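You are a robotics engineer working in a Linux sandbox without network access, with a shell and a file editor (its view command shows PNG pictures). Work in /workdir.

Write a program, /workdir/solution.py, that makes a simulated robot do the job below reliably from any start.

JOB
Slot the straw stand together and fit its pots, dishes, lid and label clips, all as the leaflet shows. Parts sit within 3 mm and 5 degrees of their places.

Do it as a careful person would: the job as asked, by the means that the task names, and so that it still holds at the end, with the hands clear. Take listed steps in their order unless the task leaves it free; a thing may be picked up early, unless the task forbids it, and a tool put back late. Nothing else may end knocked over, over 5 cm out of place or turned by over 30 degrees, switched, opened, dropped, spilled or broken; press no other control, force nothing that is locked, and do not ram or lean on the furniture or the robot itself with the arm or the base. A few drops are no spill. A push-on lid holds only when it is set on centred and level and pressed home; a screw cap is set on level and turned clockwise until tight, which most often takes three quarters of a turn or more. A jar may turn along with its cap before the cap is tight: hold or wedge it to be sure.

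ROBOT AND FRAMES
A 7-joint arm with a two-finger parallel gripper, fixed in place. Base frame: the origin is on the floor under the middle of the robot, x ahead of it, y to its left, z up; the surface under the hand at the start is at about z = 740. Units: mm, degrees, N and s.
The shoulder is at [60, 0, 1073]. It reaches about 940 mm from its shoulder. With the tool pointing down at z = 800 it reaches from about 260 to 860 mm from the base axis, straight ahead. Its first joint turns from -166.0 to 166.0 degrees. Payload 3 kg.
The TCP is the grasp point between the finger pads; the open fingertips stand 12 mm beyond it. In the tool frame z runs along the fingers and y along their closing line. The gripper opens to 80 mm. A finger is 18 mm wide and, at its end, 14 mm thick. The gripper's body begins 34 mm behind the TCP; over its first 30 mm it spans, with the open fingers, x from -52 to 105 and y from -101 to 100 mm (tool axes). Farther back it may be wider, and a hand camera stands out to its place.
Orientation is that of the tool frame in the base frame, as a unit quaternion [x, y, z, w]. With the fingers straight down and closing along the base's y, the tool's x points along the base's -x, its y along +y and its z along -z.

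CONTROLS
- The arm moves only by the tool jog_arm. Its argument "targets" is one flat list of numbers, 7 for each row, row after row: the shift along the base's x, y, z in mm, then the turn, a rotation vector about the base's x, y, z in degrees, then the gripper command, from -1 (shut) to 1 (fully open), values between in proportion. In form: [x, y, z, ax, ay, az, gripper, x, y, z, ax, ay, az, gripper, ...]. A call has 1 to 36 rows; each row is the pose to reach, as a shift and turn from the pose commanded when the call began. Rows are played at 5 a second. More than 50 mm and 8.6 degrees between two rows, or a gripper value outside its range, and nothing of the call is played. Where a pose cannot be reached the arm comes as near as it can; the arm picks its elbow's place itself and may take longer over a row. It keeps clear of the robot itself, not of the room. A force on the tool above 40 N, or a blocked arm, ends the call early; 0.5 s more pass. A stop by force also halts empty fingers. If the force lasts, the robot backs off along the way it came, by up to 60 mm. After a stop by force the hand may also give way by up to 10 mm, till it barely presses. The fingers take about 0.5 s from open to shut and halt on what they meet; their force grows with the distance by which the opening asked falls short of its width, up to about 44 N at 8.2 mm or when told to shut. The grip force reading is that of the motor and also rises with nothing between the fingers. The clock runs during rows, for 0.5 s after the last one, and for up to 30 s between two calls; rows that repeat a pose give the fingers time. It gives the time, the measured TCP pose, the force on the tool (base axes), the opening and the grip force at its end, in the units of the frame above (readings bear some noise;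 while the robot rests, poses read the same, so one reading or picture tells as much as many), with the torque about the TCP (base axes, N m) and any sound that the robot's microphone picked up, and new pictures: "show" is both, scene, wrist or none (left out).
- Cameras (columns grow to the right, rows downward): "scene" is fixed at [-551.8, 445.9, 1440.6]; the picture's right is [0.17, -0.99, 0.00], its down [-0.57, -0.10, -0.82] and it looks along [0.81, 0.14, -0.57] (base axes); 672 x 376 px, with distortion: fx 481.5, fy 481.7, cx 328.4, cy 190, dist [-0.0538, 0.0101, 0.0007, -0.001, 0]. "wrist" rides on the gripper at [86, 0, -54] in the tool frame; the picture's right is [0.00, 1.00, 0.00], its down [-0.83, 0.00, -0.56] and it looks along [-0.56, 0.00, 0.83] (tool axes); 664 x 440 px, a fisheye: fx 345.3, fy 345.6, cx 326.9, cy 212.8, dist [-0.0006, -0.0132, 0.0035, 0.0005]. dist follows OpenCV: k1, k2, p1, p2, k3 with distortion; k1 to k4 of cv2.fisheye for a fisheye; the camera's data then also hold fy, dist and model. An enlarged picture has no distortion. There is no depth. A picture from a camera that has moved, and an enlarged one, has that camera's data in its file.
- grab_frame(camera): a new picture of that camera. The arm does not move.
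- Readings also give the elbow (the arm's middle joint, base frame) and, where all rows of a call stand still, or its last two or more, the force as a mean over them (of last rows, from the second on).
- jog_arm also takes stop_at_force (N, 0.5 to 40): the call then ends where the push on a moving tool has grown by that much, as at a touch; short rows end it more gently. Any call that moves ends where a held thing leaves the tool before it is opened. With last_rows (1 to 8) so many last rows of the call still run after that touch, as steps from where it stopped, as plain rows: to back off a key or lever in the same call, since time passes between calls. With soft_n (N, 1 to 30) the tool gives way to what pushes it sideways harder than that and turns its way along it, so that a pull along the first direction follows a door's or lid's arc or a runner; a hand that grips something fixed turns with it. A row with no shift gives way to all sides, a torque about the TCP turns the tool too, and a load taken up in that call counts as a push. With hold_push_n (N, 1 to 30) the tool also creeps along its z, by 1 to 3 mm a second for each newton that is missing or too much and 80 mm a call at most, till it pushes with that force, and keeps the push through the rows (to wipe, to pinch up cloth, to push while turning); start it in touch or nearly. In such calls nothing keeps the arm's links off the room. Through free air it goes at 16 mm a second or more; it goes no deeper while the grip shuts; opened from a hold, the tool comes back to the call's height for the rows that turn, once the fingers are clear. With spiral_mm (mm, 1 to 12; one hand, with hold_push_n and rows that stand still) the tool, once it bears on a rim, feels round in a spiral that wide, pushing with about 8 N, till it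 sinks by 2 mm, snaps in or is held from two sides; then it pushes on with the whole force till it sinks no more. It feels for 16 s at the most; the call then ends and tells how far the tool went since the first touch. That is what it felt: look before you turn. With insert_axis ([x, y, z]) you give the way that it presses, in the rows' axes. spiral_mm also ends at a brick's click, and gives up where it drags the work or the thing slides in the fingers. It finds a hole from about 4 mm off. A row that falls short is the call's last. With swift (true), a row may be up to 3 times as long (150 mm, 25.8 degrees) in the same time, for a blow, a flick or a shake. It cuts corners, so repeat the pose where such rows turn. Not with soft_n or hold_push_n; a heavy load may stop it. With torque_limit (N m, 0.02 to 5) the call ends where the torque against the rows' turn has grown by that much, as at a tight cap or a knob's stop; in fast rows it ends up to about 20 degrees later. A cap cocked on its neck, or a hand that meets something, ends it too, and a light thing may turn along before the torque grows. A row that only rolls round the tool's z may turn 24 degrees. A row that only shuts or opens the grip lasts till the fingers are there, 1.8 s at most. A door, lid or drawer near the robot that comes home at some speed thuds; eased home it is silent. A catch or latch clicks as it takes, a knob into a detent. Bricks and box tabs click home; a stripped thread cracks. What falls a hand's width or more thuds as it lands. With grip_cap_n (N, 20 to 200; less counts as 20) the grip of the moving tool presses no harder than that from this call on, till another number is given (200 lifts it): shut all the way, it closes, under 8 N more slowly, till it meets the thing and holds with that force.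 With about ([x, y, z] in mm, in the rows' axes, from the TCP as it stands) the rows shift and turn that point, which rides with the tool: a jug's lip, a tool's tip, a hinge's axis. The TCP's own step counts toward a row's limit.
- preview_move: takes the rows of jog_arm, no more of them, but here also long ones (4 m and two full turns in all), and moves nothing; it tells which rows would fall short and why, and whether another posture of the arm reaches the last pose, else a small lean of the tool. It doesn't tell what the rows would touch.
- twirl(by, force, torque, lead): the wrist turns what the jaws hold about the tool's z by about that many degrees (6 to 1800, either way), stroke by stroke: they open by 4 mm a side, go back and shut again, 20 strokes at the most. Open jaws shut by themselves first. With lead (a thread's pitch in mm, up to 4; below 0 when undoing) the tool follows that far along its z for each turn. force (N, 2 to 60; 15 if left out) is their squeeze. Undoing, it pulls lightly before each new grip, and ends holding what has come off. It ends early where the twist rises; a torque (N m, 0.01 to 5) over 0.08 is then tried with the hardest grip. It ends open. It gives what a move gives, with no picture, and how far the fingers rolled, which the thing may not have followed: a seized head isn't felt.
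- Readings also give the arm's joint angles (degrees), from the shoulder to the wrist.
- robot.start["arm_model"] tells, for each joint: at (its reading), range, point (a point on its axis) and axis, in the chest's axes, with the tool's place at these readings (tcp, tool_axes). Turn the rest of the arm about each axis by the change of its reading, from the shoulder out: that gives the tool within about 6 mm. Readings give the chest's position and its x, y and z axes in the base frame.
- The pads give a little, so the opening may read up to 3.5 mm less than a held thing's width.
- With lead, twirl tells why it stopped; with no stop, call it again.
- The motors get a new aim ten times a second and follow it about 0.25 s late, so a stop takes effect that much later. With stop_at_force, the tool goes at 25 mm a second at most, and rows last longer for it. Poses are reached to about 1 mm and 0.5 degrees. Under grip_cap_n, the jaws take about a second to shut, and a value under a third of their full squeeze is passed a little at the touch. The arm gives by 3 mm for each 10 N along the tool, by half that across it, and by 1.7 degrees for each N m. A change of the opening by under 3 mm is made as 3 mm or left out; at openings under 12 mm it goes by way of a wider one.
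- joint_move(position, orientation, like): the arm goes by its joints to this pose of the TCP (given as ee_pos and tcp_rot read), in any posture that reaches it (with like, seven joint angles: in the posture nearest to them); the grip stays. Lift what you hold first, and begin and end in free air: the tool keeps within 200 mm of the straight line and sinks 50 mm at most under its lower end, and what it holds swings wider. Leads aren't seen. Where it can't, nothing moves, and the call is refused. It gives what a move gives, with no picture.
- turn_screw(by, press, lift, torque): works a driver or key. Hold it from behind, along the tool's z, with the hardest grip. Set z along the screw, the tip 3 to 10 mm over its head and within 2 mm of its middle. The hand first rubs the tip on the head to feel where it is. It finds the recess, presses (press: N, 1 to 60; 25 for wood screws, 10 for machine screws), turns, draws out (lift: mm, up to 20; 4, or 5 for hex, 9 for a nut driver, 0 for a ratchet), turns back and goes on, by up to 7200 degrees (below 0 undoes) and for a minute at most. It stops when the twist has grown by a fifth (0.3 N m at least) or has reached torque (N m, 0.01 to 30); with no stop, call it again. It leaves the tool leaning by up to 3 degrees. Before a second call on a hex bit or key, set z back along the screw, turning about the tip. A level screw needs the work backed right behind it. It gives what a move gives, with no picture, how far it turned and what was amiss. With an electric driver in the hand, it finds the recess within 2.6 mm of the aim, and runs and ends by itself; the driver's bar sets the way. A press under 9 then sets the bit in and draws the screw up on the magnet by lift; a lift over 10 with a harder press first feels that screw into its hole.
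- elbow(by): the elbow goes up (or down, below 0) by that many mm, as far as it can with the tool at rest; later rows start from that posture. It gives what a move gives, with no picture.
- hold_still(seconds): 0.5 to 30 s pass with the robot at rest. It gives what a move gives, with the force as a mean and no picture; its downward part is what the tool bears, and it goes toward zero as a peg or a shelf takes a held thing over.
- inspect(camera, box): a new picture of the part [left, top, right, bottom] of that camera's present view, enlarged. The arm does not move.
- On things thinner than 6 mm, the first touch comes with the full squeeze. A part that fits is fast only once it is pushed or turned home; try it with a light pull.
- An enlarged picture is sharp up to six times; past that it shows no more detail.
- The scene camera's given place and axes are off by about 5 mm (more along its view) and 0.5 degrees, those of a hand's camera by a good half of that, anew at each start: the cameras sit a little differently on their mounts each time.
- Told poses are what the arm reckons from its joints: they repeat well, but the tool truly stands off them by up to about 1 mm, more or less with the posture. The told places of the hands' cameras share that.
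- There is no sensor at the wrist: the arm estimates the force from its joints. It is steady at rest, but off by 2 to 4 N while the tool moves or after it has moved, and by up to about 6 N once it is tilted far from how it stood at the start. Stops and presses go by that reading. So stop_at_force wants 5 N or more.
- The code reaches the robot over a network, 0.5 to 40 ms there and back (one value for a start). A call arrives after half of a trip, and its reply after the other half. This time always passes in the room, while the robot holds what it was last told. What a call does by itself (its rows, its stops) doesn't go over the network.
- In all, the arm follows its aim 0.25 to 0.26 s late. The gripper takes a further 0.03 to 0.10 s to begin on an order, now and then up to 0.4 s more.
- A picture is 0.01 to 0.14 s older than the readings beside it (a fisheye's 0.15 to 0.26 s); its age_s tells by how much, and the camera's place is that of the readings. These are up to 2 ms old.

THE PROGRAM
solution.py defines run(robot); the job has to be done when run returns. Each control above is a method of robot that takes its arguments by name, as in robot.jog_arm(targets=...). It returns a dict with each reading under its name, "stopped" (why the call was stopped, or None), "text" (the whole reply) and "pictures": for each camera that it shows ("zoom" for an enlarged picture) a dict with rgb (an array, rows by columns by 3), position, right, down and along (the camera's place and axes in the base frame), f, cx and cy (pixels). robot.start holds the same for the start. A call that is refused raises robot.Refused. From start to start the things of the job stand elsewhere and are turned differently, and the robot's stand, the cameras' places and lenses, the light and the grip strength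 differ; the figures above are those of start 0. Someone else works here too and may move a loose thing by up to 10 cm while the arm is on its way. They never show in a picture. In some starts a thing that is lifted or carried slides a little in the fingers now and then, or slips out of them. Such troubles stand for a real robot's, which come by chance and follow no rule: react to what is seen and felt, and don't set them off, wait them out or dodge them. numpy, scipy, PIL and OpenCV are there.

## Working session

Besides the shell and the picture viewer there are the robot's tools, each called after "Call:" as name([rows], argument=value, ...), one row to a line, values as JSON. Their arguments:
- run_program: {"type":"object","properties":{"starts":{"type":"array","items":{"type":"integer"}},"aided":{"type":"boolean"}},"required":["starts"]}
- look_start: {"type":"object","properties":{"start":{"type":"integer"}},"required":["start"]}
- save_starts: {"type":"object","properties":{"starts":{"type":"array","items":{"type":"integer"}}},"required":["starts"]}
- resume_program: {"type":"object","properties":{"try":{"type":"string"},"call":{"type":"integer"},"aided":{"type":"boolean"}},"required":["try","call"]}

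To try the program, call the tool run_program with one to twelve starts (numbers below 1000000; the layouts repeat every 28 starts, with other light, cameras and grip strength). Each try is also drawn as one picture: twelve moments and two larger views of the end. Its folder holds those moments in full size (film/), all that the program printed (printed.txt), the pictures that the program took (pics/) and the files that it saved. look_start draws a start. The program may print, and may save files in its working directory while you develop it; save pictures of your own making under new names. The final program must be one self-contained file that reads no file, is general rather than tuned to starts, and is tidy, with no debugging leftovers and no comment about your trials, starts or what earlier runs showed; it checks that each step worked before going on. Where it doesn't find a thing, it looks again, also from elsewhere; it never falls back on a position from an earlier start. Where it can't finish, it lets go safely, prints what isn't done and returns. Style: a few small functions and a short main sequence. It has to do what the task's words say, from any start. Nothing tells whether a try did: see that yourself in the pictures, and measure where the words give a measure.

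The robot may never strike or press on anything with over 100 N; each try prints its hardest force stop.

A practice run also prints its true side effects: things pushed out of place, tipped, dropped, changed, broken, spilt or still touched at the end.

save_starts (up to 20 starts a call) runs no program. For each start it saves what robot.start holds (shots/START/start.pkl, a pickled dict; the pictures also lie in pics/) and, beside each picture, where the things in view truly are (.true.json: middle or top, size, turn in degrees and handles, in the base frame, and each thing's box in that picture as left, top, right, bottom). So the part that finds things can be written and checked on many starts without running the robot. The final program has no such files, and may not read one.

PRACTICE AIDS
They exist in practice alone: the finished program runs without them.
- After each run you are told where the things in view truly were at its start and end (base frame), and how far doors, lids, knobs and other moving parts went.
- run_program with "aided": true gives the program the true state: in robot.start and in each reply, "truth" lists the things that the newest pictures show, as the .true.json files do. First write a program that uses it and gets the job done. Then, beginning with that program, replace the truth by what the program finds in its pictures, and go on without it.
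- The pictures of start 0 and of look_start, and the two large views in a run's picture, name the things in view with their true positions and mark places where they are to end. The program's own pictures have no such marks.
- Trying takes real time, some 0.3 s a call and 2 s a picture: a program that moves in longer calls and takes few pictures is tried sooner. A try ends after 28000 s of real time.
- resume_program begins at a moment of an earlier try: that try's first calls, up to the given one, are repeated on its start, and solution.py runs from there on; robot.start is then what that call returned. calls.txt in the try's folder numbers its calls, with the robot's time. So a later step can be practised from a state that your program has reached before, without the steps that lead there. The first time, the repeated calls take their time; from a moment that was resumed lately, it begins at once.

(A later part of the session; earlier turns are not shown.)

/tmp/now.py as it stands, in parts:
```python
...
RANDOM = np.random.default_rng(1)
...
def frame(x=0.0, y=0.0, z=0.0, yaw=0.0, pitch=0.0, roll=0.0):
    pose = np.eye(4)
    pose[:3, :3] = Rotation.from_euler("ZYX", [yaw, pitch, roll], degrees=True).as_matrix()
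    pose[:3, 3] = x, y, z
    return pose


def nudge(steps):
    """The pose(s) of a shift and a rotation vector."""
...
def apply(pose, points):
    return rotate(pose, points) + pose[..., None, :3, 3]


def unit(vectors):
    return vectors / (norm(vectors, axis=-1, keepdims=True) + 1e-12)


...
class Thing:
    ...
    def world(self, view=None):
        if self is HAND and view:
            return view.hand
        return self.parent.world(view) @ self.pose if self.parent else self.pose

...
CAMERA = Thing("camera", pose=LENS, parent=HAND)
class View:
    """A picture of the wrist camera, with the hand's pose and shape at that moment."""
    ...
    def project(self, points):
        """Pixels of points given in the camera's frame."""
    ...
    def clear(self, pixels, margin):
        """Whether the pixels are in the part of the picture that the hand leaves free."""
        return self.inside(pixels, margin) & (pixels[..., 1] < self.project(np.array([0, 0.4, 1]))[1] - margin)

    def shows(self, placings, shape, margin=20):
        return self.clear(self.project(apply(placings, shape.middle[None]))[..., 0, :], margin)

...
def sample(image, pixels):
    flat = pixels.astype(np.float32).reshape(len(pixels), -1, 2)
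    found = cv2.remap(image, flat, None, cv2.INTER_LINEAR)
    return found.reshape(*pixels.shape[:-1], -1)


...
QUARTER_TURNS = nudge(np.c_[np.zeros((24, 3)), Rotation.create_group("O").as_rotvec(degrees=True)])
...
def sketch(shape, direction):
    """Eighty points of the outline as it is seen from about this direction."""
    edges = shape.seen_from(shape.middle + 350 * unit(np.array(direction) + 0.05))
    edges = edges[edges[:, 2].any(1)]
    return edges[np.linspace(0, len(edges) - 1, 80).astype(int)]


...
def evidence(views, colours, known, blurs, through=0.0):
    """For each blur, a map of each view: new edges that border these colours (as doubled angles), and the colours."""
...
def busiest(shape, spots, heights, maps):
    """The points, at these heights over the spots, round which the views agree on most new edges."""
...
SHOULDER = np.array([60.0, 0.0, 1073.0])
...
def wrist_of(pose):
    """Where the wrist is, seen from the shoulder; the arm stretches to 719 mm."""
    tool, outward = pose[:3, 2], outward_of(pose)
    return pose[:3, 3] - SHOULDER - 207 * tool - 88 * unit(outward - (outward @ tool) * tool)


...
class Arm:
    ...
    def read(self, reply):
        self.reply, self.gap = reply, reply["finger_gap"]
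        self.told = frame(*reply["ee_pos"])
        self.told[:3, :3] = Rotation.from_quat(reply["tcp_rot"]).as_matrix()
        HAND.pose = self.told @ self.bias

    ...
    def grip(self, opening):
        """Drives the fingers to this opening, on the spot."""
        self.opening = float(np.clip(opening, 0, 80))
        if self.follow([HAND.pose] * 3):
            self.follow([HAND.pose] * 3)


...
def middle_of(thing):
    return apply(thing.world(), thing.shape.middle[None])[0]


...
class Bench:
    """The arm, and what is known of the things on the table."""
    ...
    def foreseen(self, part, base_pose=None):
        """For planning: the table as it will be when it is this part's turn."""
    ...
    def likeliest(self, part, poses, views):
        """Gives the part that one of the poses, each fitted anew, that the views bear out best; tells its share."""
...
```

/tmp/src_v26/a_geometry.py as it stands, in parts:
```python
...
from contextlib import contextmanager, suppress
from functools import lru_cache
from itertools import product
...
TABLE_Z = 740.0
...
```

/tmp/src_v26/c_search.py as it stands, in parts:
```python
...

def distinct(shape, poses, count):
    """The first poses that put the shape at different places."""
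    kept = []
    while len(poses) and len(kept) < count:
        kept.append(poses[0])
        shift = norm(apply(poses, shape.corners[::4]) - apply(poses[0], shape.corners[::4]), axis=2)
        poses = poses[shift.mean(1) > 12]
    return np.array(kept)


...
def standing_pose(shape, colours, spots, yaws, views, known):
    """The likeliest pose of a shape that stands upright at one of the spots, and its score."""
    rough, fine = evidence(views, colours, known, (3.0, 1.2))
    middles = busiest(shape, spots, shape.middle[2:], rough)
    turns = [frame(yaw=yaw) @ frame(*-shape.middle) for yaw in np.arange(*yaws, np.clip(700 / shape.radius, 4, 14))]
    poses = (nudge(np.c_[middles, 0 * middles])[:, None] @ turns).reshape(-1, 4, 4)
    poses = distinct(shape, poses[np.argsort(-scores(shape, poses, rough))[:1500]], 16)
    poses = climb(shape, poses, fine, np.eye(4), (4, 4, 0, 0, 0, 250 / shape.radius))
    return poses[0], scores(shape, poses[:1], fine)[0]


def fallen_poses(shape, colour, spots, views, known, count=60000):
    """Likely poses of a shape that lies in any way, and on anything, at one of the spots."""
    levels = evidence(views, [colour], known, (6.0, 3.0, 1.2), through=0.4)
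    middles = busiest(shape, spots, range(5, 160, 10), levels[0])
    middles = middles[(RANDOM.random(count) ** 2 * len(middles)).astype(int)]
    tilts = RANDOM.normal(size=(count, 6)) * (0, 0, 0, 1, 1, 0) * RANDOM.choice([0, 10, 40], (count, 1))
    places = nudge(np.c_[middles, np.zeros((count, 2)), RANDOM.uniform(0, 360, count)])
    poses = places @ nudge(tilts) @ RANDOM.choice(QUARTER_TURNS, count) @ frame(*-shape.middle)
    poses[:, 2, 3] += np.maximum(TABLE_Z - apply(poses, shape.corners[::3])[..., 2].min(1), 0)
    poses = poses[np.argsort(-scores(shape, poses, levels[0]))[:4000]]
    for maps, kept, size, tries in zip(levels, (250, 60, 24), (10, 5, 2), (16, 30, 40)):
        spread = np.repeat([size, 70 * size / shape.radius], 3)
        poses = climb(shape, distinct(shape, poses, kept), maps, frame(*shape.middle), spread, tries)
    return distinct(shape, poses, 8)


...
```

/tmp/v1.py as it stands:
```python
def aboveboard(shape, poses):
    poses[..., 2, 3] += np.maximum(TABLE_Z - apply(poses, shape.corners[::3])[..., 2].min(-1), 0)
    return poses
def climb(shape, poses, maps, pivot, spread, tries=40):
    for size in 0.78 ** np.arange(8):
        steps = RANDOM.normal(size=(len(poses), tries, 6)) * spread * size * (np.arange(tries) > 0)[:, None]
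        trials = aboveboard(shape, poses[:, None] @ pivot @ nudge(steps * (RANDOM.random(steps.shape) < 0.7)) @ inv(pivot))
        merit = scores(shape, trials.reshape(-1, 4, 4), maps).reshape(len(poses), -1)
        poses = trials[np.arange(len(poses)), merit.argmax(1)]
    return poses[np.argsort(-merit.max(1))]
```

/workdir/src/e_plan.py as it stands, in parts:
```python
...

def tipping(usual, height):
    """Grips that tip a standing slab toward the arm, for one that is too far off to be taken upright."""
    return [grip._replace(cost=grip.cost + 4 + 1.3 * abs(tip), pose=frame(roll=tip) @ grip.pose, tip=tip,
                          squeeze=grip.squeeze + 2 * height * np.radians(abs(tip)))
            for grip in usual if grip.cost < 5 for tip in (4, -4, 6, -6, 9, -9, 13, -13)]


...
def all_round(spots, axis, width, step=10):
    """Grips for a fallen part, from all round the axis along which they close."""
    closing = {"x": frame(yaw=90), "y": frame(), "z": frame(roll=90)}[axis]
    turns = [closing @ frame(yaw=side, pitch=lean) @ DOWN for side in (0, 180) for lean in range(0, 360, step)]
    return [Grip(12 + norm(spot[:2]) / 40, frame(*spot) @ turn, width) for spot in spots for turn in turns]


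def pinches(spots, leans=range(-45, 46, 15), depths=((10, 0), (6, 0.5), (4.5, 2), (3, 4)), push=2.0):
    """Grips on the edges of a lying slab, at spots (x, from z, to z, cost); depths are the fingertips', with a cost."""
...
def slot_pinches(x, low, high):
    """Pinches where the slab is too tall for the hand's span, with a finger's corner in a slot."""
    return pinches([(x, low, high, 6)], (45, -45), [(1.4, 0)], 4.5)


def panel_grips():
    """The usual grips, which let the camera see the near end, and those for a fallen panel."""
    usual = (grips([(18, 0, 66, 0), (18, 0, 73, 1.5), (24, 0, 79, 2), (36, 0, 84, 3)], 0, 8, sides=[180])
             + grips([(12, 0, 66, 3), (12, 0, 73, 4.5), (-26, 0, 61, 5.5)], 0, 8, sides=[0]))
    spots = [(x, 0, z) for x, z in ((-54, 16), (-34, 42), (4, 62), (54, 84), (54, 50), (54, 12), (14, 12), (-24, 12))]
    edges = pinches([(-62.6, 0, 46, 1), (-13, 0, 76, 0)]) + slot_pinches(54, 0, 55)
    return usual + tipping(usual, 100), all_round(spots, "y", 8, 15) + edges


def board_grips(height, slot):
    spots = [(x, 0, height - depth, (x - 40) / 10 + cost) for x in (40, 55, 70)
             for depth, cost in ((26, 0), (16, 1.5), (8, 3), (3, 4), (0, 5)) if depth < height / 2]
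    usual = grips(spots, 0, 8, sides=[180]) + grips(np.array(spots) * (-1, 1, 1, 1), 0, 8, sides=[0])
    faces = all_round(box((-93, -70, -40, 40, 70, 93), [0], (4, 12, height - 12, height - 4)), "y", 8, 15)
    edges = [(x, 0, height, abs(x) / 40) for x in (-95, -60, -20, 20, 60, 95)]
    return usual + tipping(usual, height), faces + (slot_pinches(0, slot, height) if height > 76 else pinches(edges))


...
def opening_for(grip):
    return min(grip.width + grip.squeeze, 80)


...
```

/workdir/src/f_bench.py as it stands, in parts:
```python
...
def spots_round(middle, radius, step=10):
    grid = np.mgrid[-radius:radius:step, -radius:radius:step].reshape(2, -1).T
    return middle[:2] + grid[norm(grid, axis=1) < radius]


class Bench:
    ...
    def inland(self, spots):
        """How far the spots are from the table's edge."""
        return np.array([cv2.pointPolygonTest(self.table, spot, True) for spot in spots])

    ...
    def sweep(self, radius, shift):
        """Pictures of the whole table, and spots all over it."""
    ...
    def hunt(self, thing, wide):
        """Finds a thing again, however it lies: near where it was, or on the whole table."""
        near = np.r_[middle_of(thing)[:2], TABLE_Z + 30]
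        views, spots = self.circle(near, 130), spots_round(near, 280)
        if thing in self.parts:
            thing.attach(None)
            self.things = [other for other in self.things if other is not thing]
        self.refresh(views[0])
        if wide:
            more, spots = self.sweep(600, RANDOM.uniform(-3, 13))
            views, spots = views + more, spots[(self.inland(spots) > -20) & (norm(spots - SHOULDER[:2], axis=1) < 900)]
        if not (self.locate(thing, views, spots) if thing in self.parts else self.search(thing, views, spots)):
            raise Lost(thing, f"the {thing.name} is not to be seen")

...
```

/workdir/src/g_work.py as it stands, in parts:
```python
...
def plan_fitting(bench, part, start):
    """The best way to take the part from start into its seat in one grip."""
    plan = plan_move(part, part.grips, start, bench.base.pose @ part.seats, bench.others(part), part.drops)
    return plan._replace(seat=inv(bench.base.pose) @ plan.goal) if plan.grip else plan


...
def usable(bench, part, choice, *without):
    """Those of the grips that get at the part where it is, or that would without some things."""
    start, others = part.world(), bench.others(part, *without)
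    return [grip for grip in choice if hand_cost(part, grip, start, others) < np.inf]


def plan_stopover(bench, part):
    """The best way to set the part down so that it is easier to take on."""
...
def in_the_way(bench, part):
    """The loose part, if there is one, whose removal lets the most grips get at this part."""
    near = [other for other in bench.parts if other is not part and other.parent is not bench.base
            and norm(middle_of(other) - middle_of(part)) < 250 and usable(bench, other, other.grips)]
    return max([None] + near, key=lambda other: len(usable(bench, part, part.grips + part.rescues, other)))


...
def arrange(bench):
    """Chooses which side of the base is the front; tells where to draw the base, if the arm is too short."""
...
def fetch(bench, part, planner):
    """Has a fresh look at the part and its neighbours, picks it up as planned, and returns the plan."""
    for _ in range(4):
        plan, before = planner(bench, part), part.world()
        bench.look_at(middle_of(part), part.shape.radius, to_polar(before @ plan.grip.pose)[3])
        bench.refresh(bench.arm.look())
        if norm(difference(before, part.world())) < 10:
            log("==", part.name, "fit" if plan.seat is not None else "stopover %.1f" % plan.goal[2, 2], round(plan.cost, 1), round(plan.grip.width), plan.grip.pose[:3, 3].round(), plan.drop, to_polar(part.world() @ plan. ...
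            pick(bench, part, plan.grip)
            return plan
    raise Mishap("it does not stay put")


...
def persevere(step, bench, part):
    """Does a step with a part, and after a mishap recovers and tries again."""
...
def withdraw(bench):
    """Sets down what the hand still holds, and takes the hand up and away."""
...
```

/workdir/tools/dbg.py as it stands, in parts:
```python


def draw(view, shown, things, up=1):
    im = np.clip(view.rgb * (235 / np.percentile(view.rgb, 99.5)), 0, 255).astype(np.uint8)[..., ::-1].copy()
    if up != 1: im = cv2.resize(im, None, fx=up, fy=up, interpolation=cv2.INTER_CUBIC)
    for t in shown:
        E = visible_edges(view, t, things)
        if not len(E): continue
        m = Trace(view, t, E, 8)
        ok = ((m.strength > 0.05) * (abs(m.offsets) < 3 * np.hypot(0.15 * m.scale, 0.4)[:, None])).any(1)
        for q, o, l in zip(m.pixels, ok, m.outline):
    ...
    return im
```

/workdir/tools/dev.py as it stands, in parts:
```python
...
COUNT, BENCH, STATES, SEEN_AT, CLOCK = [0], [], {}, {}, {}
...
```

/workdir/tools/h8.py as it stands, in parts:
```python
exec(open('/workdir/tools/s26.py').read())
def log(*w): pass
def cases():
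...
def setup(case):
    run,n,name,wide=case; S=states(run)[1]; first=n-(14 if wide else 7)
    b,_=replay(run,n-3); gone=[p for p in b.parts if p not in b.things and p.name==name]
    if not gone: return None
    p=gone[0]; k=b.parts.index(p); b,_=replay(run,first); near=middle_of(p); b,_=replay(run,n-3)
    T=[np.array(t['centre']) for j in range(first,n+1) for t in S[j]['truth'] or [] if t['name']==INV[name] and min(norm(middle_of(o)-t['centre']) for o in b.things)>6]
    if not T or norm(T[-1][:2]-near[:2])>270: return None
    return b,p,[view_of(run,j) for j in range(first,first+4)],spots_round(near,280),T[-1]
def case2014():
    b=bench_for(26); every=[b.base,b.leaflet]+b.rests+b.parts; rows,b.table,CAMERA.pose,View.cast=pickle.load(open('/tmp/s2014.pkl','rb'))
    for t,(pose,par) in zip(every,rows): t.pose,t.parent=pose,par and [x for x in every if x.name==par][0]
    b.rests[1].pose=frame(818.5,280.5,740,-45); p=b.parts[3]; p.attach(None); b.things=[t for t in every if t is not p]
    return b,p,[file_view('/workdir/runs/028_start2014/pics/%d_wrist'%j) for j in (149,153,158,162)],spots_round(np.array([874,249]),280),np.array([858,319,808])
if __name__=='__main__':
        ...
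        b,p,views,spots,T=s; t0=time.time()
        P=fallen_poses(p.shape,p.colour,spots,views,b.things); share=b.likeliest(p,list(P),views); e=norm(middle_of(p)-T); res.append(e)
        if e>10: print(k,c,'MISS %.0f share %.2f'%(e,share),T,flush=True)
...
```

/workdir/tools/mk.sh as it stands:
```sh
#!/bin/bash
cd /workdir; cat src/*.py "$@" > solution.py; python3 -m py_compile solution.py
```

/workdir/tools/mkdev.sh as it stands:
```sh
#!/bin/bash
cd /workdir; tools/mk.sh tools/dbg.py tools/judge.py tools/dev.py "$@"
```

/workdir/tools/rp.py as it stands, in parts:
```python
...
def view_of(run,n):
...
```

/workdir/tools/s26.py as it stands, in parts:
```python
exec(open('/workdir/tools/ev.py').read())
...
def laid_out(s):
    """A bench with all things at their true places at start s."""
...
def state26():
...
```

```bash
cd /workdir && cat > /tmp/v2.py <<'P'
exec(open('/tmp/v1.py').read())
import os
PRIOR,CELL,MARGIN,LAST=eval(os.environ.get('V','0.3,0,20,8'))
def scores(shape, poses, maps):
    total, count = np.zeros(len(poses)), np.zeros(len(poses))
    for view, image in maps.items():
        placings = inv(CAMERA.world(view)) @ poses
        chosen = np.flatnonzero(view.shows(placings, shape, MARGIN))
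        for some in np.array_split(chosen, len(chosen) // 2000 + 1) if len(chosen) else ():
            placing = placings[some]
            eyes = np.round(4 * unit(inv(placing)[:, :3, 3] - shape.middle))
            directions, index = np.unique(eyes, axis=0, return_inverse=True)
            point, along, out = np.moveaxis(np.array([sketch(shape, tuple(d)) for d in directions])[index.ravel()], 2, 0)
            pixels, ahead, within = (view.project(apply(placing, p)) for p in (point, point + along, point - 3 * out))
            x, y = np.moveaxis(unit(ahead - pixels), 2, 0)
            found = sample(image, pixels)
            edge = found[..., 0] * (y * y - x * x) - found[..., 1] * 2 * x * y
            if MARGIN < 0:
                seen = view.clear(pixels, 5); share = seen.mean(1)
                total[some] += (edge * seen).mean(1) * (0.3 + (sample(image, within)[..., 3] * seen).mean(1) / (share + 1e-6)); count[some] += share
            else:
                total[some] += edge.mean(1) * (0.3 + sample(image, within)[..., 3].mean(1)); count[some] += 1
    return total / (count + PRIOR)
TRUE=[None]
def spread_out(shape, poses, count):
    """At most a quarter from one neighbourhood"""
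    kept = []
    while len(poses) and len(kept) < count:
        kept.append(poses[0])
        shift = norm(apply(poses, shape.corners[::4]) - apply(poses[0], shape.corners[::4]), axis=2)
        poses = poses[shift.mean(1) > max(12, CELL*shape.radius)]
    return np.array(kept)
def fallen_poses(shape, colour, spots, views, known, count=60000):
    levels = evidence(views, [colour], known, (6.0, 3.0, 1.2), through=0.4)
    middles = busiest(shape, spots, range(5, 160, 10), levels[0])
    middles = middles[(RANDOM.random(count) ** 2 * len(middles)).astype(int)]
    tilts = RANDOM.normal(size=(count, 6)) * (0, 0, 0, 1, 1, 0) * RANDOM.choice([0, 10, 40], (count, 1))
    places = nudge(np.c_[middles, np.zeros((count, 2)), RANDOM.uniform(0, 360, count)])
    poses = aboveboard(shape, places @ nudge(tilts) @ RANDOM.choice(QUARTER_TURNS, count) @ frame(*-shape.middle))
    poses = poses[np.argsort(-scores(shape, poses, levels[0]))[:4000]]
    def rank(poses):
        if TRUE[0] is not None:
            e=norm(apply(poses,shape.middle[None])[:,0]-TRUE[0],axis=1); print(np.flatnonzero(e<15)[:1],end=' ')
    rank(poses)
    for maps, kept, size, tries in zip(levels, (250, 60, 24), (10, 5, 2), (16, 30, 40)):
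        spread = np.repeat([size, 70 * size / shape.radius], 3)
        poses = climb(shape, spread_out(shape, poses, kept), maps, frame(*shape.middle), spread, tries); rank(poses)
    return spread_out(shape, poses, LAST)
P
cat > /tmp/a5.py <<'P'
__name__='x'
exec(open('/workdir/tools/h8.py').read()); exec(open('/tmp/v2.py').read())
C=['2014']*2+cases(); print('V',PRIOR,CELL,MARGIN,LAST)
for k in (0,22,105):
    b,p,views,spots,T=case2014() if k==0 else setup(C[k]); TRUE[0]=T
    P=fallen_poses(p.shape,p.colour,spots,views,b.things)
    print('  ->',round(b.likeliest(p,list(P),views),2),norm(middle_of(p)-T).round())
P
export OMP_NUM_THREADS=1; (for v in 0.3,0,20,8 2,0,20,8 2,0.3,20,8; do V=$v python3 /tmp/a5.py; done > /tmp/o0 2>&1 & for v in 1,0,-100,8 2,0,-100,8 2,0.3,-100,8; do V=$v python3 /tmp/a5.py; done > /tmp/o1 2>&1; wait); cat /tmp/o0 /tmp/o1 | cut -c1-150
```

```text
V 0.3 0 20 8
[5] [85] [] []   -> 0.45 60.0
[40] [72] [] []   -> 0.69 300.0
[26] [173] [] []   -> 0.6 342.0
V 2 0 20 8
[1] [52] [26] [9]   -> 0.35 60.0
[21] [47] [43] []   -> 0.58 291.0
[5] [58] [0] [0]   -> 0.91 2.0
V 2 0.3 20 8
[1] [32] [7] [1]   -> 0.95 1.0
[21] [38] [25] [20]   -> 0.66 301.0
[5] [55] [0] [0]   -> 0.91 2.0
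V 1 0 -100 8
[0] [3] [0] [0]   -> 0.95 1.0
[25] [60] [56] []   -> 0.64 308.0
[5] [23] [0] [0]   -> 0.91 2.0
V 2 0 -100 8
[0] [2] [0] [0]   -> 0.95 1.0
[20] [49] [46] []   -> 0.61 318.0
[2] [6] [0] [0]   -> 0.91 2.0
V 2 0.3 -100 8
[0] [3] [0] [0]   -> 0.95 1.0
[20] [42] [32] []   -> 0.7 322.0
[2] [6] [0] [0]   -> 0.91 2.0
```

```bash
cd /workdir && python3 - <<'P'
p='src/c_search.py'; s=open(p).read()
a=s.index('def scores('); b=s.index('def distinct(')
s=s[:a]+'''def scores(shape, maps, poses, margin=20, doubt=0.3):
    """How well the shape at each of the poses lies on the edges in the maps; doubt counts against few views."""
    total, count = np.zeros(len(poses)), np.zeros(len(poses))
    for view, image in maps.items():
        placings = inv(CAMERA.world(view)) @ poses
        chosen = np.flatnonzero(view.shows(placings, shape, margin))
        for some in np.array_split(chosen, len(chosen) // 2000 + 1) if len(chosen) else ():
            placing = placings[some]
            eyes = np.round(4 * unit(inv(placing)[:, :3, 3] - shape.middle))
            directions, index = np.unique(eyes, axis=0, return_inverse=True)
            point, along, out = np.moveaxis(np.array([sketch(shape, tuple(d)) for d in directions])[index.ravel()], 2, 0)
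            pixels, ahead, within = (view.project(apply(placing, p)) for p in (point, point + along, point - 3 * out))
            x, y = np.moveaxis(unit(ahead - pixels), 2, 0)
            found, seen = sample(image, pixels), view.clear(pixels, 5)
            edge = found[..., 0] * (y * y - x * x) - found[..., 1] * 2 * x * y
            colour = np.average(sample(image, within)[..., 3], 1, seen + 1e-6)
            total[some] += (edge * seen).mean(1) * (0.3 + colour)
            count[some] += seen.mean(1)
    return total / (count + doubt) - np.maximum(sunk(shape, poses) - 4, 0) / 100


def sunk(shape, poses):
    """How deep the shape at each of the poses goes into the table."""
    return np.maximum(TABLE_Z - apply(poses, shape.corners[::3])[..., 2].min(1), 0)


def climb(rate, poses, pivot, spread, tries=40):
    """Improves each of the poses by ever smaller random steps about the pivot."""
    for size in 0.78 ** np.arange(8):
        steps = RANDOM.normal(size=(len(poses), tries, 6)) * spread * size * (np.arange(tries) > 0)[:, None]
        trials = poses[:, None] @ pivot @ nudge(steps * (RANDOM.random(steps.shape) < 0.7)) @ inv(pivot)
        merit = rate(trials.reshape(-1, 4, 4)).reshape(len(poses), -1)
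        poses = trials[np.arange(len(poses)), merit.argmax(1)]
    return poses[np.argsort(-merit.max(1))]


'''+s[b:]
s=s.replace('np.argsort(-scores(shape, poses, rough))','np.argsort(-scores(shape, rough, poses))')
s=s.replace('climb(shape, poses, fine, np.eye(4),','climb(partial(scores, shape, fine), poses, np.eye(4),')
s=s.replace('scores(shape, poses[:1], fine)[0]','scores(shape, fine, poses[:1])[0]')
s=s.replace('''    poses[:, 2, 3] += np.maximum(TABLE_Z - apply(poses, shape.corners[::3])[..., 2].min(1), 0)
    poses = poses[np.argsort(-scores(shape, poses, levels[0]))[:4000]]
    for maps, kept, size, tries in zip(levels, (250, 60, 24), (10, 5, 2), (16, 30, 40)):
        spread = np.repeat([size, 70 * size / shape.radius], 3)
        poses = climb(shape, distinct(shape, poses, kept), maps, frame(*shape.middle), spread, tries)
''','''    poses[:, 2, 3] += sunk(shape, poses)
    rates = [partial(scores, shape, maps, margin=-100, doubt=2) for maps in levels]
    poses = poses[np.argsort(-rates[0](poses))[:4000]]
    for rate, kept, size, tries in zip(rates, (250, 60, 24), (10, 5, 2), (16, 30, 40)):
        spread = np.repeat([size, 70 * size / shape.radius], 3)
        poses = climb(rate, distinct(shape, poses, kept), frame(*shape.middle), spread, tries)
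''')
open(p,'w').write(s)
p='src/a_geometry.py'; s=open(p).read(); s=s.replace('from functools import lru_cache','from functools import lru_cache, partial'); open(p,'w').write(s)
p='src/f_bench.py'; s=open(p).read()
s=s.replace('''            more, spots = self.sweep(600, RANDOM.uniform(-3, 13))
            views, spots = views + more, spots[(self.inland(spots) > -20) & (norm(spots - SHOULDER[:2], axis=1) < 900)]
''','''            more, spots = self.sweep(600, RANDOM.uniform(-3, 13))
            views += more
        spots = spots[(self.inland(spots) > -20) & (norm(spots - SHOULDER[:2], axis=1) < 950)]
''')
open(p,'w').write(s)
P
python3 - <<'P'
p='/workdir/tools/h8.py'; s=open(p).read()
s=s.replace("    return b,p,[view_of(run,j) for j in range(first,first+4)],spots_round(near,280),T[-1]","    spots=spots_round(near,280); spots=spots[norm(spots-SHOULDER[:2],axis=1)<950]\n    return b,p,[view_of(run,j) for j in range(first,first+4)],spots,T")
s=s.replace("np.array([858,319,808])","[np.array([858,319,808])]").replace("e=norm(middle_of(p)-T);","e=min(norm(middle_of(p)-t) for t in T); T=T[-1];")
open(p,'w').write(s)
P
export OMP_NUM_THREADS=1; time (python3 tools/h8.py /tmp/v0.py 0 > /tmp/o0 2>&1 & python3 tools/h8.py /tmp/v0.py 1 > /tmp/o1 2>&1; wait); cat /tmp/o0 /tmp/o1 | cut -c1-150
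```

```text
Still running in the background as job /tmp/bash_jobs.1000/a8a2f3ccfc73 (pid 9789).
```

```bash
cd /workdir && cat /tmp/o0 /tmp/o1 | cut -c1-150; cat > /tmp/a6.py <<'P'
exec(open('/workdir/tools/s26.py').read())
def show(tag,p,plan): print(tag,p.name,round(plan.cost,1),plan.grip and (plan.grip.pose[:3,3].round(),'tip',plan.grip.tip,'open',round(opening_for(plan.grip)),'wrist',norm(wrist_of(p.world()@plan.grip.pose)).round()))
b=state26(); p=b.parts[1]; t0=time.time(); n=in_the_way(b,p); print(n and (n.name,b.parts.index(n)),time.time()-t0)
plan=plan_stopover(b,n); show('stop',n,plan); print(plan.goal[:3,3],time.time()-t0)
for s in range(28):
    t0=time.time(); b=laid_out(s); here=b.base.pose; site=None
    def log(*w): pass
    site=arrange(b); t1=time.time()-t0
    if site is not None: b.base.pose=site
    row=[]
    for p in b.parts:
        with b.foreseen(p):
            plan=plan_fitting(b,p,p.world())
            row.append('%.0f%s'%(plan.cost,'t%d'%plan.grip.tip if plan.grip.tip else '') if plan.grip else 'S%d'%len(usable(b,p,p.grips)))
    print(s,'draw' if site is not None else '    ',' '.join(row),'%.0fs'%t1,flush=True)
P
OMP_NUM_THREADS=1 timeout 560 python3 /tmp/a6.py 2>&1 | cut -c1-200
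```

```text
8 ('020_start60', 47, 'medium board', False) MISS 11 share 0.81 [522. 454. 791.]
22 ('021_start65', 66, 'panel', False) MISS 295 share 0.53 [ 731. -246.  803.]
cases 48 misses 2 far 1
cases 50 misses 0 far 0
('panel', 2) 1.1834299564361572
stop panel 4.2 (array([24.,  0., 79.]), 'tip', 0, 'open', 20, 'wrist', np.float64(686.0))
[560. 240. 740.] 2.042879104614258
0      0 0 0 0 10 6 1 1 5 5 4 1 0 4s
1      0 3 0 0 10 6 1 8 5 5 S33 0 0 8s
2      0 0 0 0 10 6 1 1 5 5 2 0 0 7s
3      0 0 0 0 10 6 1 3 5 5 2 0 0 3s
4      0 0 0 3 10 6 1 1 5 5 2 0 0 3s
5      0 3 0 0 10 6 1 1 5 5 2 0 0 5s
6      3 0 4 0 11 6 1 1 5 5 2 0 1 5s
7      0 0 0 0 10 6 1 1 5 S0 4 0 0 6s
8      0 0 0 0 10 6 1 1 5 5 2 0 0 6s
9 draw 3 0 3 0 10 6 1 1 5 5 2 0 2 23s
10      0 1 0 0 10 6 1 1 5 S47 S30 0 0 7s
11      3 3 3 0 10 6 1 1 5 5 2 0 0 6s
12      0 0 0 0 10 6 2 1 5 5 2 0 0 3s
13      0 0 0 0 10 6 1 1 5 5 2 0 0 4s
14      0 0 3 0 10 6 1 2 5 5 2 0 0 3s
15      0 0 0 0 10 6 1 3 S187 S23 2 2 0 22s
16      3 3 4 0 10 6 1 1 5 5 2 0 0 6s
17      0 0 0 0 10 6 1 5 5 S41 2 0 1 5s
18      0 0 0 0 10 6 1 1 5 5 4 0 0 6s
19      0 0 0 0 10 6 1 1 S2 5 2 5 0 4s
20 draw 0 5 0 6 11 6 1 1 5 5 2 1 0 18s
21      0 0 0 0 10 6 1 2 5 5 2 0 0 4s
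22      0 0 0 0 10 6 1 1 5 5 2 0 0 7s
23      0 0 0 0 10 6 1 1 5 5 4 3 0 6s
24      3 3 3 4 29t9 7 1 1 5 5 2 0 6 9s
25      0 0 0 0 10 6 3 1 S49 5 2 0 0 7s
26 draw 1 1 0 14t6 10 6 1 1 5 5 2 0 0 18s
27      1 1 0 0 10 6 1 1 6 5 4 0 1 7s
```

```bash
cd /workdir && python3 - <<'P'
p='src/e_plan.py'; s=open(p).read()
s=s.replace('def tipping(usual, height):','def tipping(usual, height, angles):')
s=s.replace('for grip in usual if grip.cost < 5 for tip in (4, -4, 6, -6, 9, -9, 13, -13)]','for grip in usual if grip.cost < 5 for angle in angles for tip in (angle, -angle)]')
s=s.replace('''    return usual + tipping(usual, 100), all_round(spots, "y", 8, 15) + edges
''','''    return usual + tipping(usual, 100, (4, 6)), all_round(spots, "y", 8, 15) + edges + tipping(usual, 100, (9, 13))
''')
s=s.replace('''    edges = [(x, 0, height, abs(x) / 40) for x in (-95, -60, -20, 20, 60, 95)]
    return usual + tipping(usual, height), faces + (slot_pinches(0, slot, height) if height > 76 else pinches(edges))
''','''    spans = [(x, 0, height, abs(x) / 40) for x in (-95, -60, -20, 20, 60, 95)]
    edges = slot_pinches(0, slot, height) if height > 76 else pinches(spans)
    return usual + tipping(usual, height, (4, 6)), faces + edges + tipping(usual, height, (9, 13))
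''')
open(p,'w').write(s)
p='src/g_work.py'; s=open(p).read()
s=s.replace('round(plan.grip.width), plan.grip.pose','round(plan.grip.width), "tip" * bool(plan.grip.tip), plan.grip.pose')
open(p,'w').write(s)
P
cat tools/res.py; grep -n -E "^17[5-9] " runs/028_start26/calls.txt
```

```text
# prints code that restores the bench as it was at a picture of a run
exec(open('/workdir/tools/ev.py').read())
run,n=sys.argv[1],int(sys.argv[2]); d,S=states(run); st=S[n]
first=min(k for k in S if all(t[2] for t in S[k]['things']))
b,_=replay(run,first); table=table_of(run,b)
L=lambda a:np.round(a,6).tolist()
print(f'''
# resume at call {st['call']}
def restore(robot):
    start = robot.grab_frame(camera='wrist'); start['pictures']['scene'] = robot.grab_frame(camera='scene')['pictures']['scene']
    robot.start = {{**robot.start, **start}}
    b = Bench(robot); every = [b.base, b.leaflet] + b.rests + b.parts
    for t, (pose, par, known) in zip(every, {[(L(p),a,k) for p,a,k in st['things']]}):
        t.pose = np.array(pose); t.parent = HAND if par == 'hand' else None if par is None else every[par]
        if known: b.things.append(t)
    CAMERA.pose, View.cast, b.table = np.array({L(st['camera'])}), np.array({L(st['cast'])}), np.array({L(table)}, np.float32)
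    b.arm.opening = {round(st['gap'])}; COUNT[0] = 200
    return b
''')
175:175 375.5 s hold_still
176:176 375.5 s grab_frame
177:177 378.0 s jog_arm
178:178 379.1 s hold_still
179:179 379.1 s grab_frame
```

```bash
cd /workdir && grep -E "inspect|grab" runs/028_start26/calls.txt | sed -n '28,42p' | tr '\n' ';'; ls runs/028_start26/pics/*.png | sed -n '30,44p' | xargs -n1 basename | tr '\n' ' '; python3 - <<'P' > /tmp/res.py
exec(open('/workdir/tools/s26.py').read())
b=state26(); every=[b.base,b.leaflet]+b.rests+b.parts; L=lambda a:np.round(a,6).tolist()
print(f'''
def restore(robot):
    start = robot.grab_frame(camera='wrist'); start['pictures']['scene'] = robot.grab_frame(camera='scene')['pictures']['scene']
    robot.start = {{**robot.start, **start}}
    b = Bench(robot); every = [b.base, b.leaflet] + b.rests + b.parts
    for t, (pose, par) in zip(every, {[(L(t.pose),t.parent and every.index(t.parent)) for t in every]}):
        t.pose = np.array(pose); t.parent = None if par is None else every[par]
    b.things = list(every)
    CAMERA.pose, View.cast, b.table = np.array({L(CAMERA.pose)}), np.array({L(View.cast)}), np.array({L(b.table)}, np.float32)
    COUNT[0] = 200
    return b
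def _run(robot):
    b = restore(robot)
    try:
        for p in b.parts[1:4]: persevere(install, b, p)
    finally:
        withdraw(b)
''')
P
tools/mkdev.sh /tmp/res.py
```

```text
112 242.1 s grab_frame;115 245.0 s inspect;123 257.1 s grab_frame;127 264.6 s grab_frame;131 271.6 s grab_frame;135 278.5 s grab_frame;138 289.9 s inspect;142 297.6 s inspect;146 305.4 s inspect;150 312.9 s inspect;154 337.0 s grab_frame;158 344.6 s grab_frame;162 352.1 s grab_frame;166 359.9 s grab_frame;170 368.3 s grab_frame;133_wrist.png 137_zoom.png 146_wrist.png 150_wrist.png 155_wrist.png 159_wrist.png 163_zoom.png 167_zoom.png 172_zoom.png 176_zoom.png 181_wrist.png 185_wrist.png 190_wrist.png 194_wrist.png 198_wrist.png 
```

Call:
resume_program(try="028_start26", call=150, aided=true)

```text
start 26: the program ran to its end; ended at 819 s after 262 calls; force stops 0; side effects: none; picture: runs/030_start26/film.png
truly, at the start (base frame, mm): stand base middle [568.0, 520.0, 749.0], turned -130.0 degrees; cross panel middle [422.0, 715.0, 798.0], turned -41.0 degrees; low slotted board middle [730.0, 283.0, 766.0], turned -70.0 degrees; cross panel middle [461.0, 681.0, 798.0], turned -41.0 degrees; medium slotted board middle [779.0, 300.0, 781.0], turned -70.0 degrees; cross panel middle [500.0, 647.0, 798.0], turned -41.0 degrees; tall slotted board middle [827.0, 318.0, 808.0], turned -70.0 degrees; green straw pot middle [224.0, 652.0, 790.0], turned -49.0 degrees; sugar dish middle [480.0, 329.0, 763.0], turned 7.0 degrees; green label clip middle [242.0, 491.0, 757.0], turned 112.0 degrees; yellow straw pot middle [146.0, 601.0, 790.0], turned -5.0 degrees; sugar dish middle [659.0, 182.0, 763.0], turned -64.0 degrees; yellow label clip middle [371.0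, 546.0, 757.0], turned -77.0 degrees; dish lid middle [343.0, 427.0, 754.0], turned -66.0 degrees; board rest middle [779.0, 300.0, 751.0], turned -70.0 degrees
truly, at the end (base frame, mm): stand base middle [537.0, 494.0, 749.0], turned -130.0 degrees; cross panel middle [536.0, 494.0, 798.0], turned 50.0 degrees; low slotted board middle [728.0, 282.0, 766.0], turned -70.0 degrees; cross panel middle [590.0, 558.0, 798.0], turned -130.0 degrees; medium slotted board middle [777.0, 300.0, 781.0], turned -70.0 degrees; cross panel middle [482.0, 430.0, 798.0], turned -130.0 degrees; tall slotted board middle [577.0, 459.0, 818.0], turned -130.0 degrees; green straw pot middle [224.0, 652.0, 790.0], turned -49.0 degrees; sugar dish middle [480.0, 329.0, 763.0], turned 7.0 degrees; green label clip middle [242.0, 491.0, 757.0], turned 112.0 degrees; yellow straw pot middle [146.0, 601.0, 790.0], turned -5.0 degrees; sugar dish middle [659.0, 182.0, 763.0], turned -64.0 degrees; yellow label clip middle [371.0, 546.0, 757.0], turned -77.0 degrees; dish lid middle [343.0, 427.0, 754.0], turned -66.0 degrees; panel rest middle [465.0, 681.0, 751.0], turned 46.0 degrees; board rest middle [777.0, 300.0, 751.0], turned -70.0 degrees
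```

```bash
cd /workdir; ls runs | tail -4; tools/lg.sh '030_*' | grep -v "^ refresh" | cut -c1-135 | tail -40; grep -A8 "== tall" runs/030_start26/printed.txt | cut -c1-170
```

```text
028_start25
028_start26
028_start27
030_start26
----- 030_start26
panel: the hand can't get at it
 TRUTH panel off [ 0. -2. 0.] at [502.0, 646.0, 798.0] yaw -42.0 tilt 4 believed 0 pic 201
 == panel stopover 1.0 4.2 8 [24. 0. 79.] 0 [808. 56. 827. 173. 0. 10.] [535. 24. 819. 36. -0. 10.]
 202 measured panel 0.74 [-1.38 -5.33 -0.03 -0.01 0.01 -2.14] t=322
 TRUTH panel off [ 27. -27. -15.] at [543.0, 723.0, 759.0] yaw -134.0 tilt 93 believed 47 pic 203
 TRUTH panel off [ 146. -179. -39.] at [543.0, 723.0, 759.0] yaw -134.0 tilt 93 believed 0 pic 208
 211 located panel 0.99 [543.89 723.51 759.01 92.82] t=417
 == panel stopover 0.0 17.2 46 [-61. 13. 23.] 0 [812. 58. 784. 182. -3. 19.] [709. 4. 868. 86. 0. -60.]
 EVENT call 62 t=445 7: the held thing left the tool ['heard: thud'] [492.8, 685.7, 1020.3] gap 33.9
panel: 7: the held thing left the tool
 TRUTH panel off [127. -84. -32.] at [495.0, 639.0, 766.0] yaw 136.0 tilt 90 believed 0 pic 214
 221 located panel 0.99 [495.33 639.64 765.88 89.91] t=516
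 == panel stopover 0.0 15.0 76 [-13. 10. 38.] 0 [763. 57. 776. 170. 0. 0.] [714. 4. 754. 86. 0. 0.]
 224 in hand panel 1.00 [ 0.23 0.1 0.67 0.04 -1.79 0.06] t=541
 == panel stopover 0.0 15.9 76 [-15. 13. 38.] 0 [715. 4. 757. 85. 0. 45.] [705. 3. 822. 57. 0. -45.]
 == panel stopover 1.0 13.2 8 [-26. 0. 61.] 0 [694. 5. 833. 145. -0. 45.] [700. 1. 801. 89. 0. -45.]
 TRUTH panel held off [ 2. 1. -4.] at [759.0, 42.0, 811.0] yaw 0.0 tilt 3 believed 0 pic 231
 set down [ 0.84 -0.82 2.12 0.54 0.03 -0.12] F [-1.7, 0.5, 2.9] gap 7.2 9:
 == panel fit 0.3 8 [18. 0. 66.] 0 [704. 5. 806. -95. -0. 5.] [772. 45. 814. 95. 0. 5.]
 EVENT call 158 t=630 5: the held thing left the tool [] [760.7, 59.6, 963.4] gap 0.0
panel: 5: the held thing left the tool
 TRUTH panel off [ 5. 1. -158.] at [761.0, 47.0, 790.0] yaw -2.0 tilt 0 believed 0 pic 234
 TRUTH panel off [ 66. 273. -0.] at [761.0, 47.0, 790.0] yaw -2.0 tilt 0 believed 0 pic 238
 241 located panel 0.97 [761.79 46.88 789.67 0.1 ] t=684
 == tall board fit 14.5 8 tip [ 40. -10. 93.] 0 [822. 20. 841. 90. -6. 0.] [652. 42. 851. 8. -6. -0.]
 lowered [ 0.2 0.07 48.74 0.2 -0.12 0.16] F [-0.7, -1.8, -0.8] gap 8.1 16:
 pressed [-0.3 -0.23 41.34 0.45 -0.38 0.05] F [-2.7, -3.1, 2.6] gap 8.1 19:
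VERDICT listed 13/13 worst 405.3 mm (yellow straw pot [-211.4, 345.3, -18.0]) turn 81 tilt 0
     == tall board fit 14.5 8 tip [ 40. -10.  93.] 0 [822.  20. 841.  90.  -6.   0.] [652.  42. 851.   8.  -6.  -0.]
  253 measured tall board 0.99 [-1.26 -0.47 -0.12  0.02 -0.   -0.01] t=774
       gripped [ 1.3 -0.1 -0.7  0.2 -0.7  0.2] F [0.7, 0.5, 3.1] gap 8.1 j [16, 70, 10, 42, -10, 63, -87] 
  254 in hand tall board 1.00 [ 0.49  0.88 -0.5  -0.49  0.3   0.82] t=786
  254 stand base 0.96 [-0.52 -1.22  0.09 -0.09] t=786
  255 in hand tall board 1.00 [ 0.19  0.39 -0.29 -0.1   0.11 -0.12] t=788
  255 stand base 0.92 [0.06 0.19 0.06 0.01] t=788
       lowered [ 0.2   0.07 48.74  0.2  -0.12  0.16] F [-0.7, -1.8, -0.8] gap 8.1 j [33, 30, 8, 104, -6, 46, -6] stopped in row 16:
       pressed [-0.3  -0.23 41.34  0.45 -0.38  0.05] F [-2.7, -3.1, 2.6] gap 8.1 j [33, 30, 8, 104, -6, 45, -6] stopped in row 19:
```

```bash
cd /workdir && cp -r src /tmp/src_v27 && tools/mkdev.sh && echo ok
```

```text
ok
```

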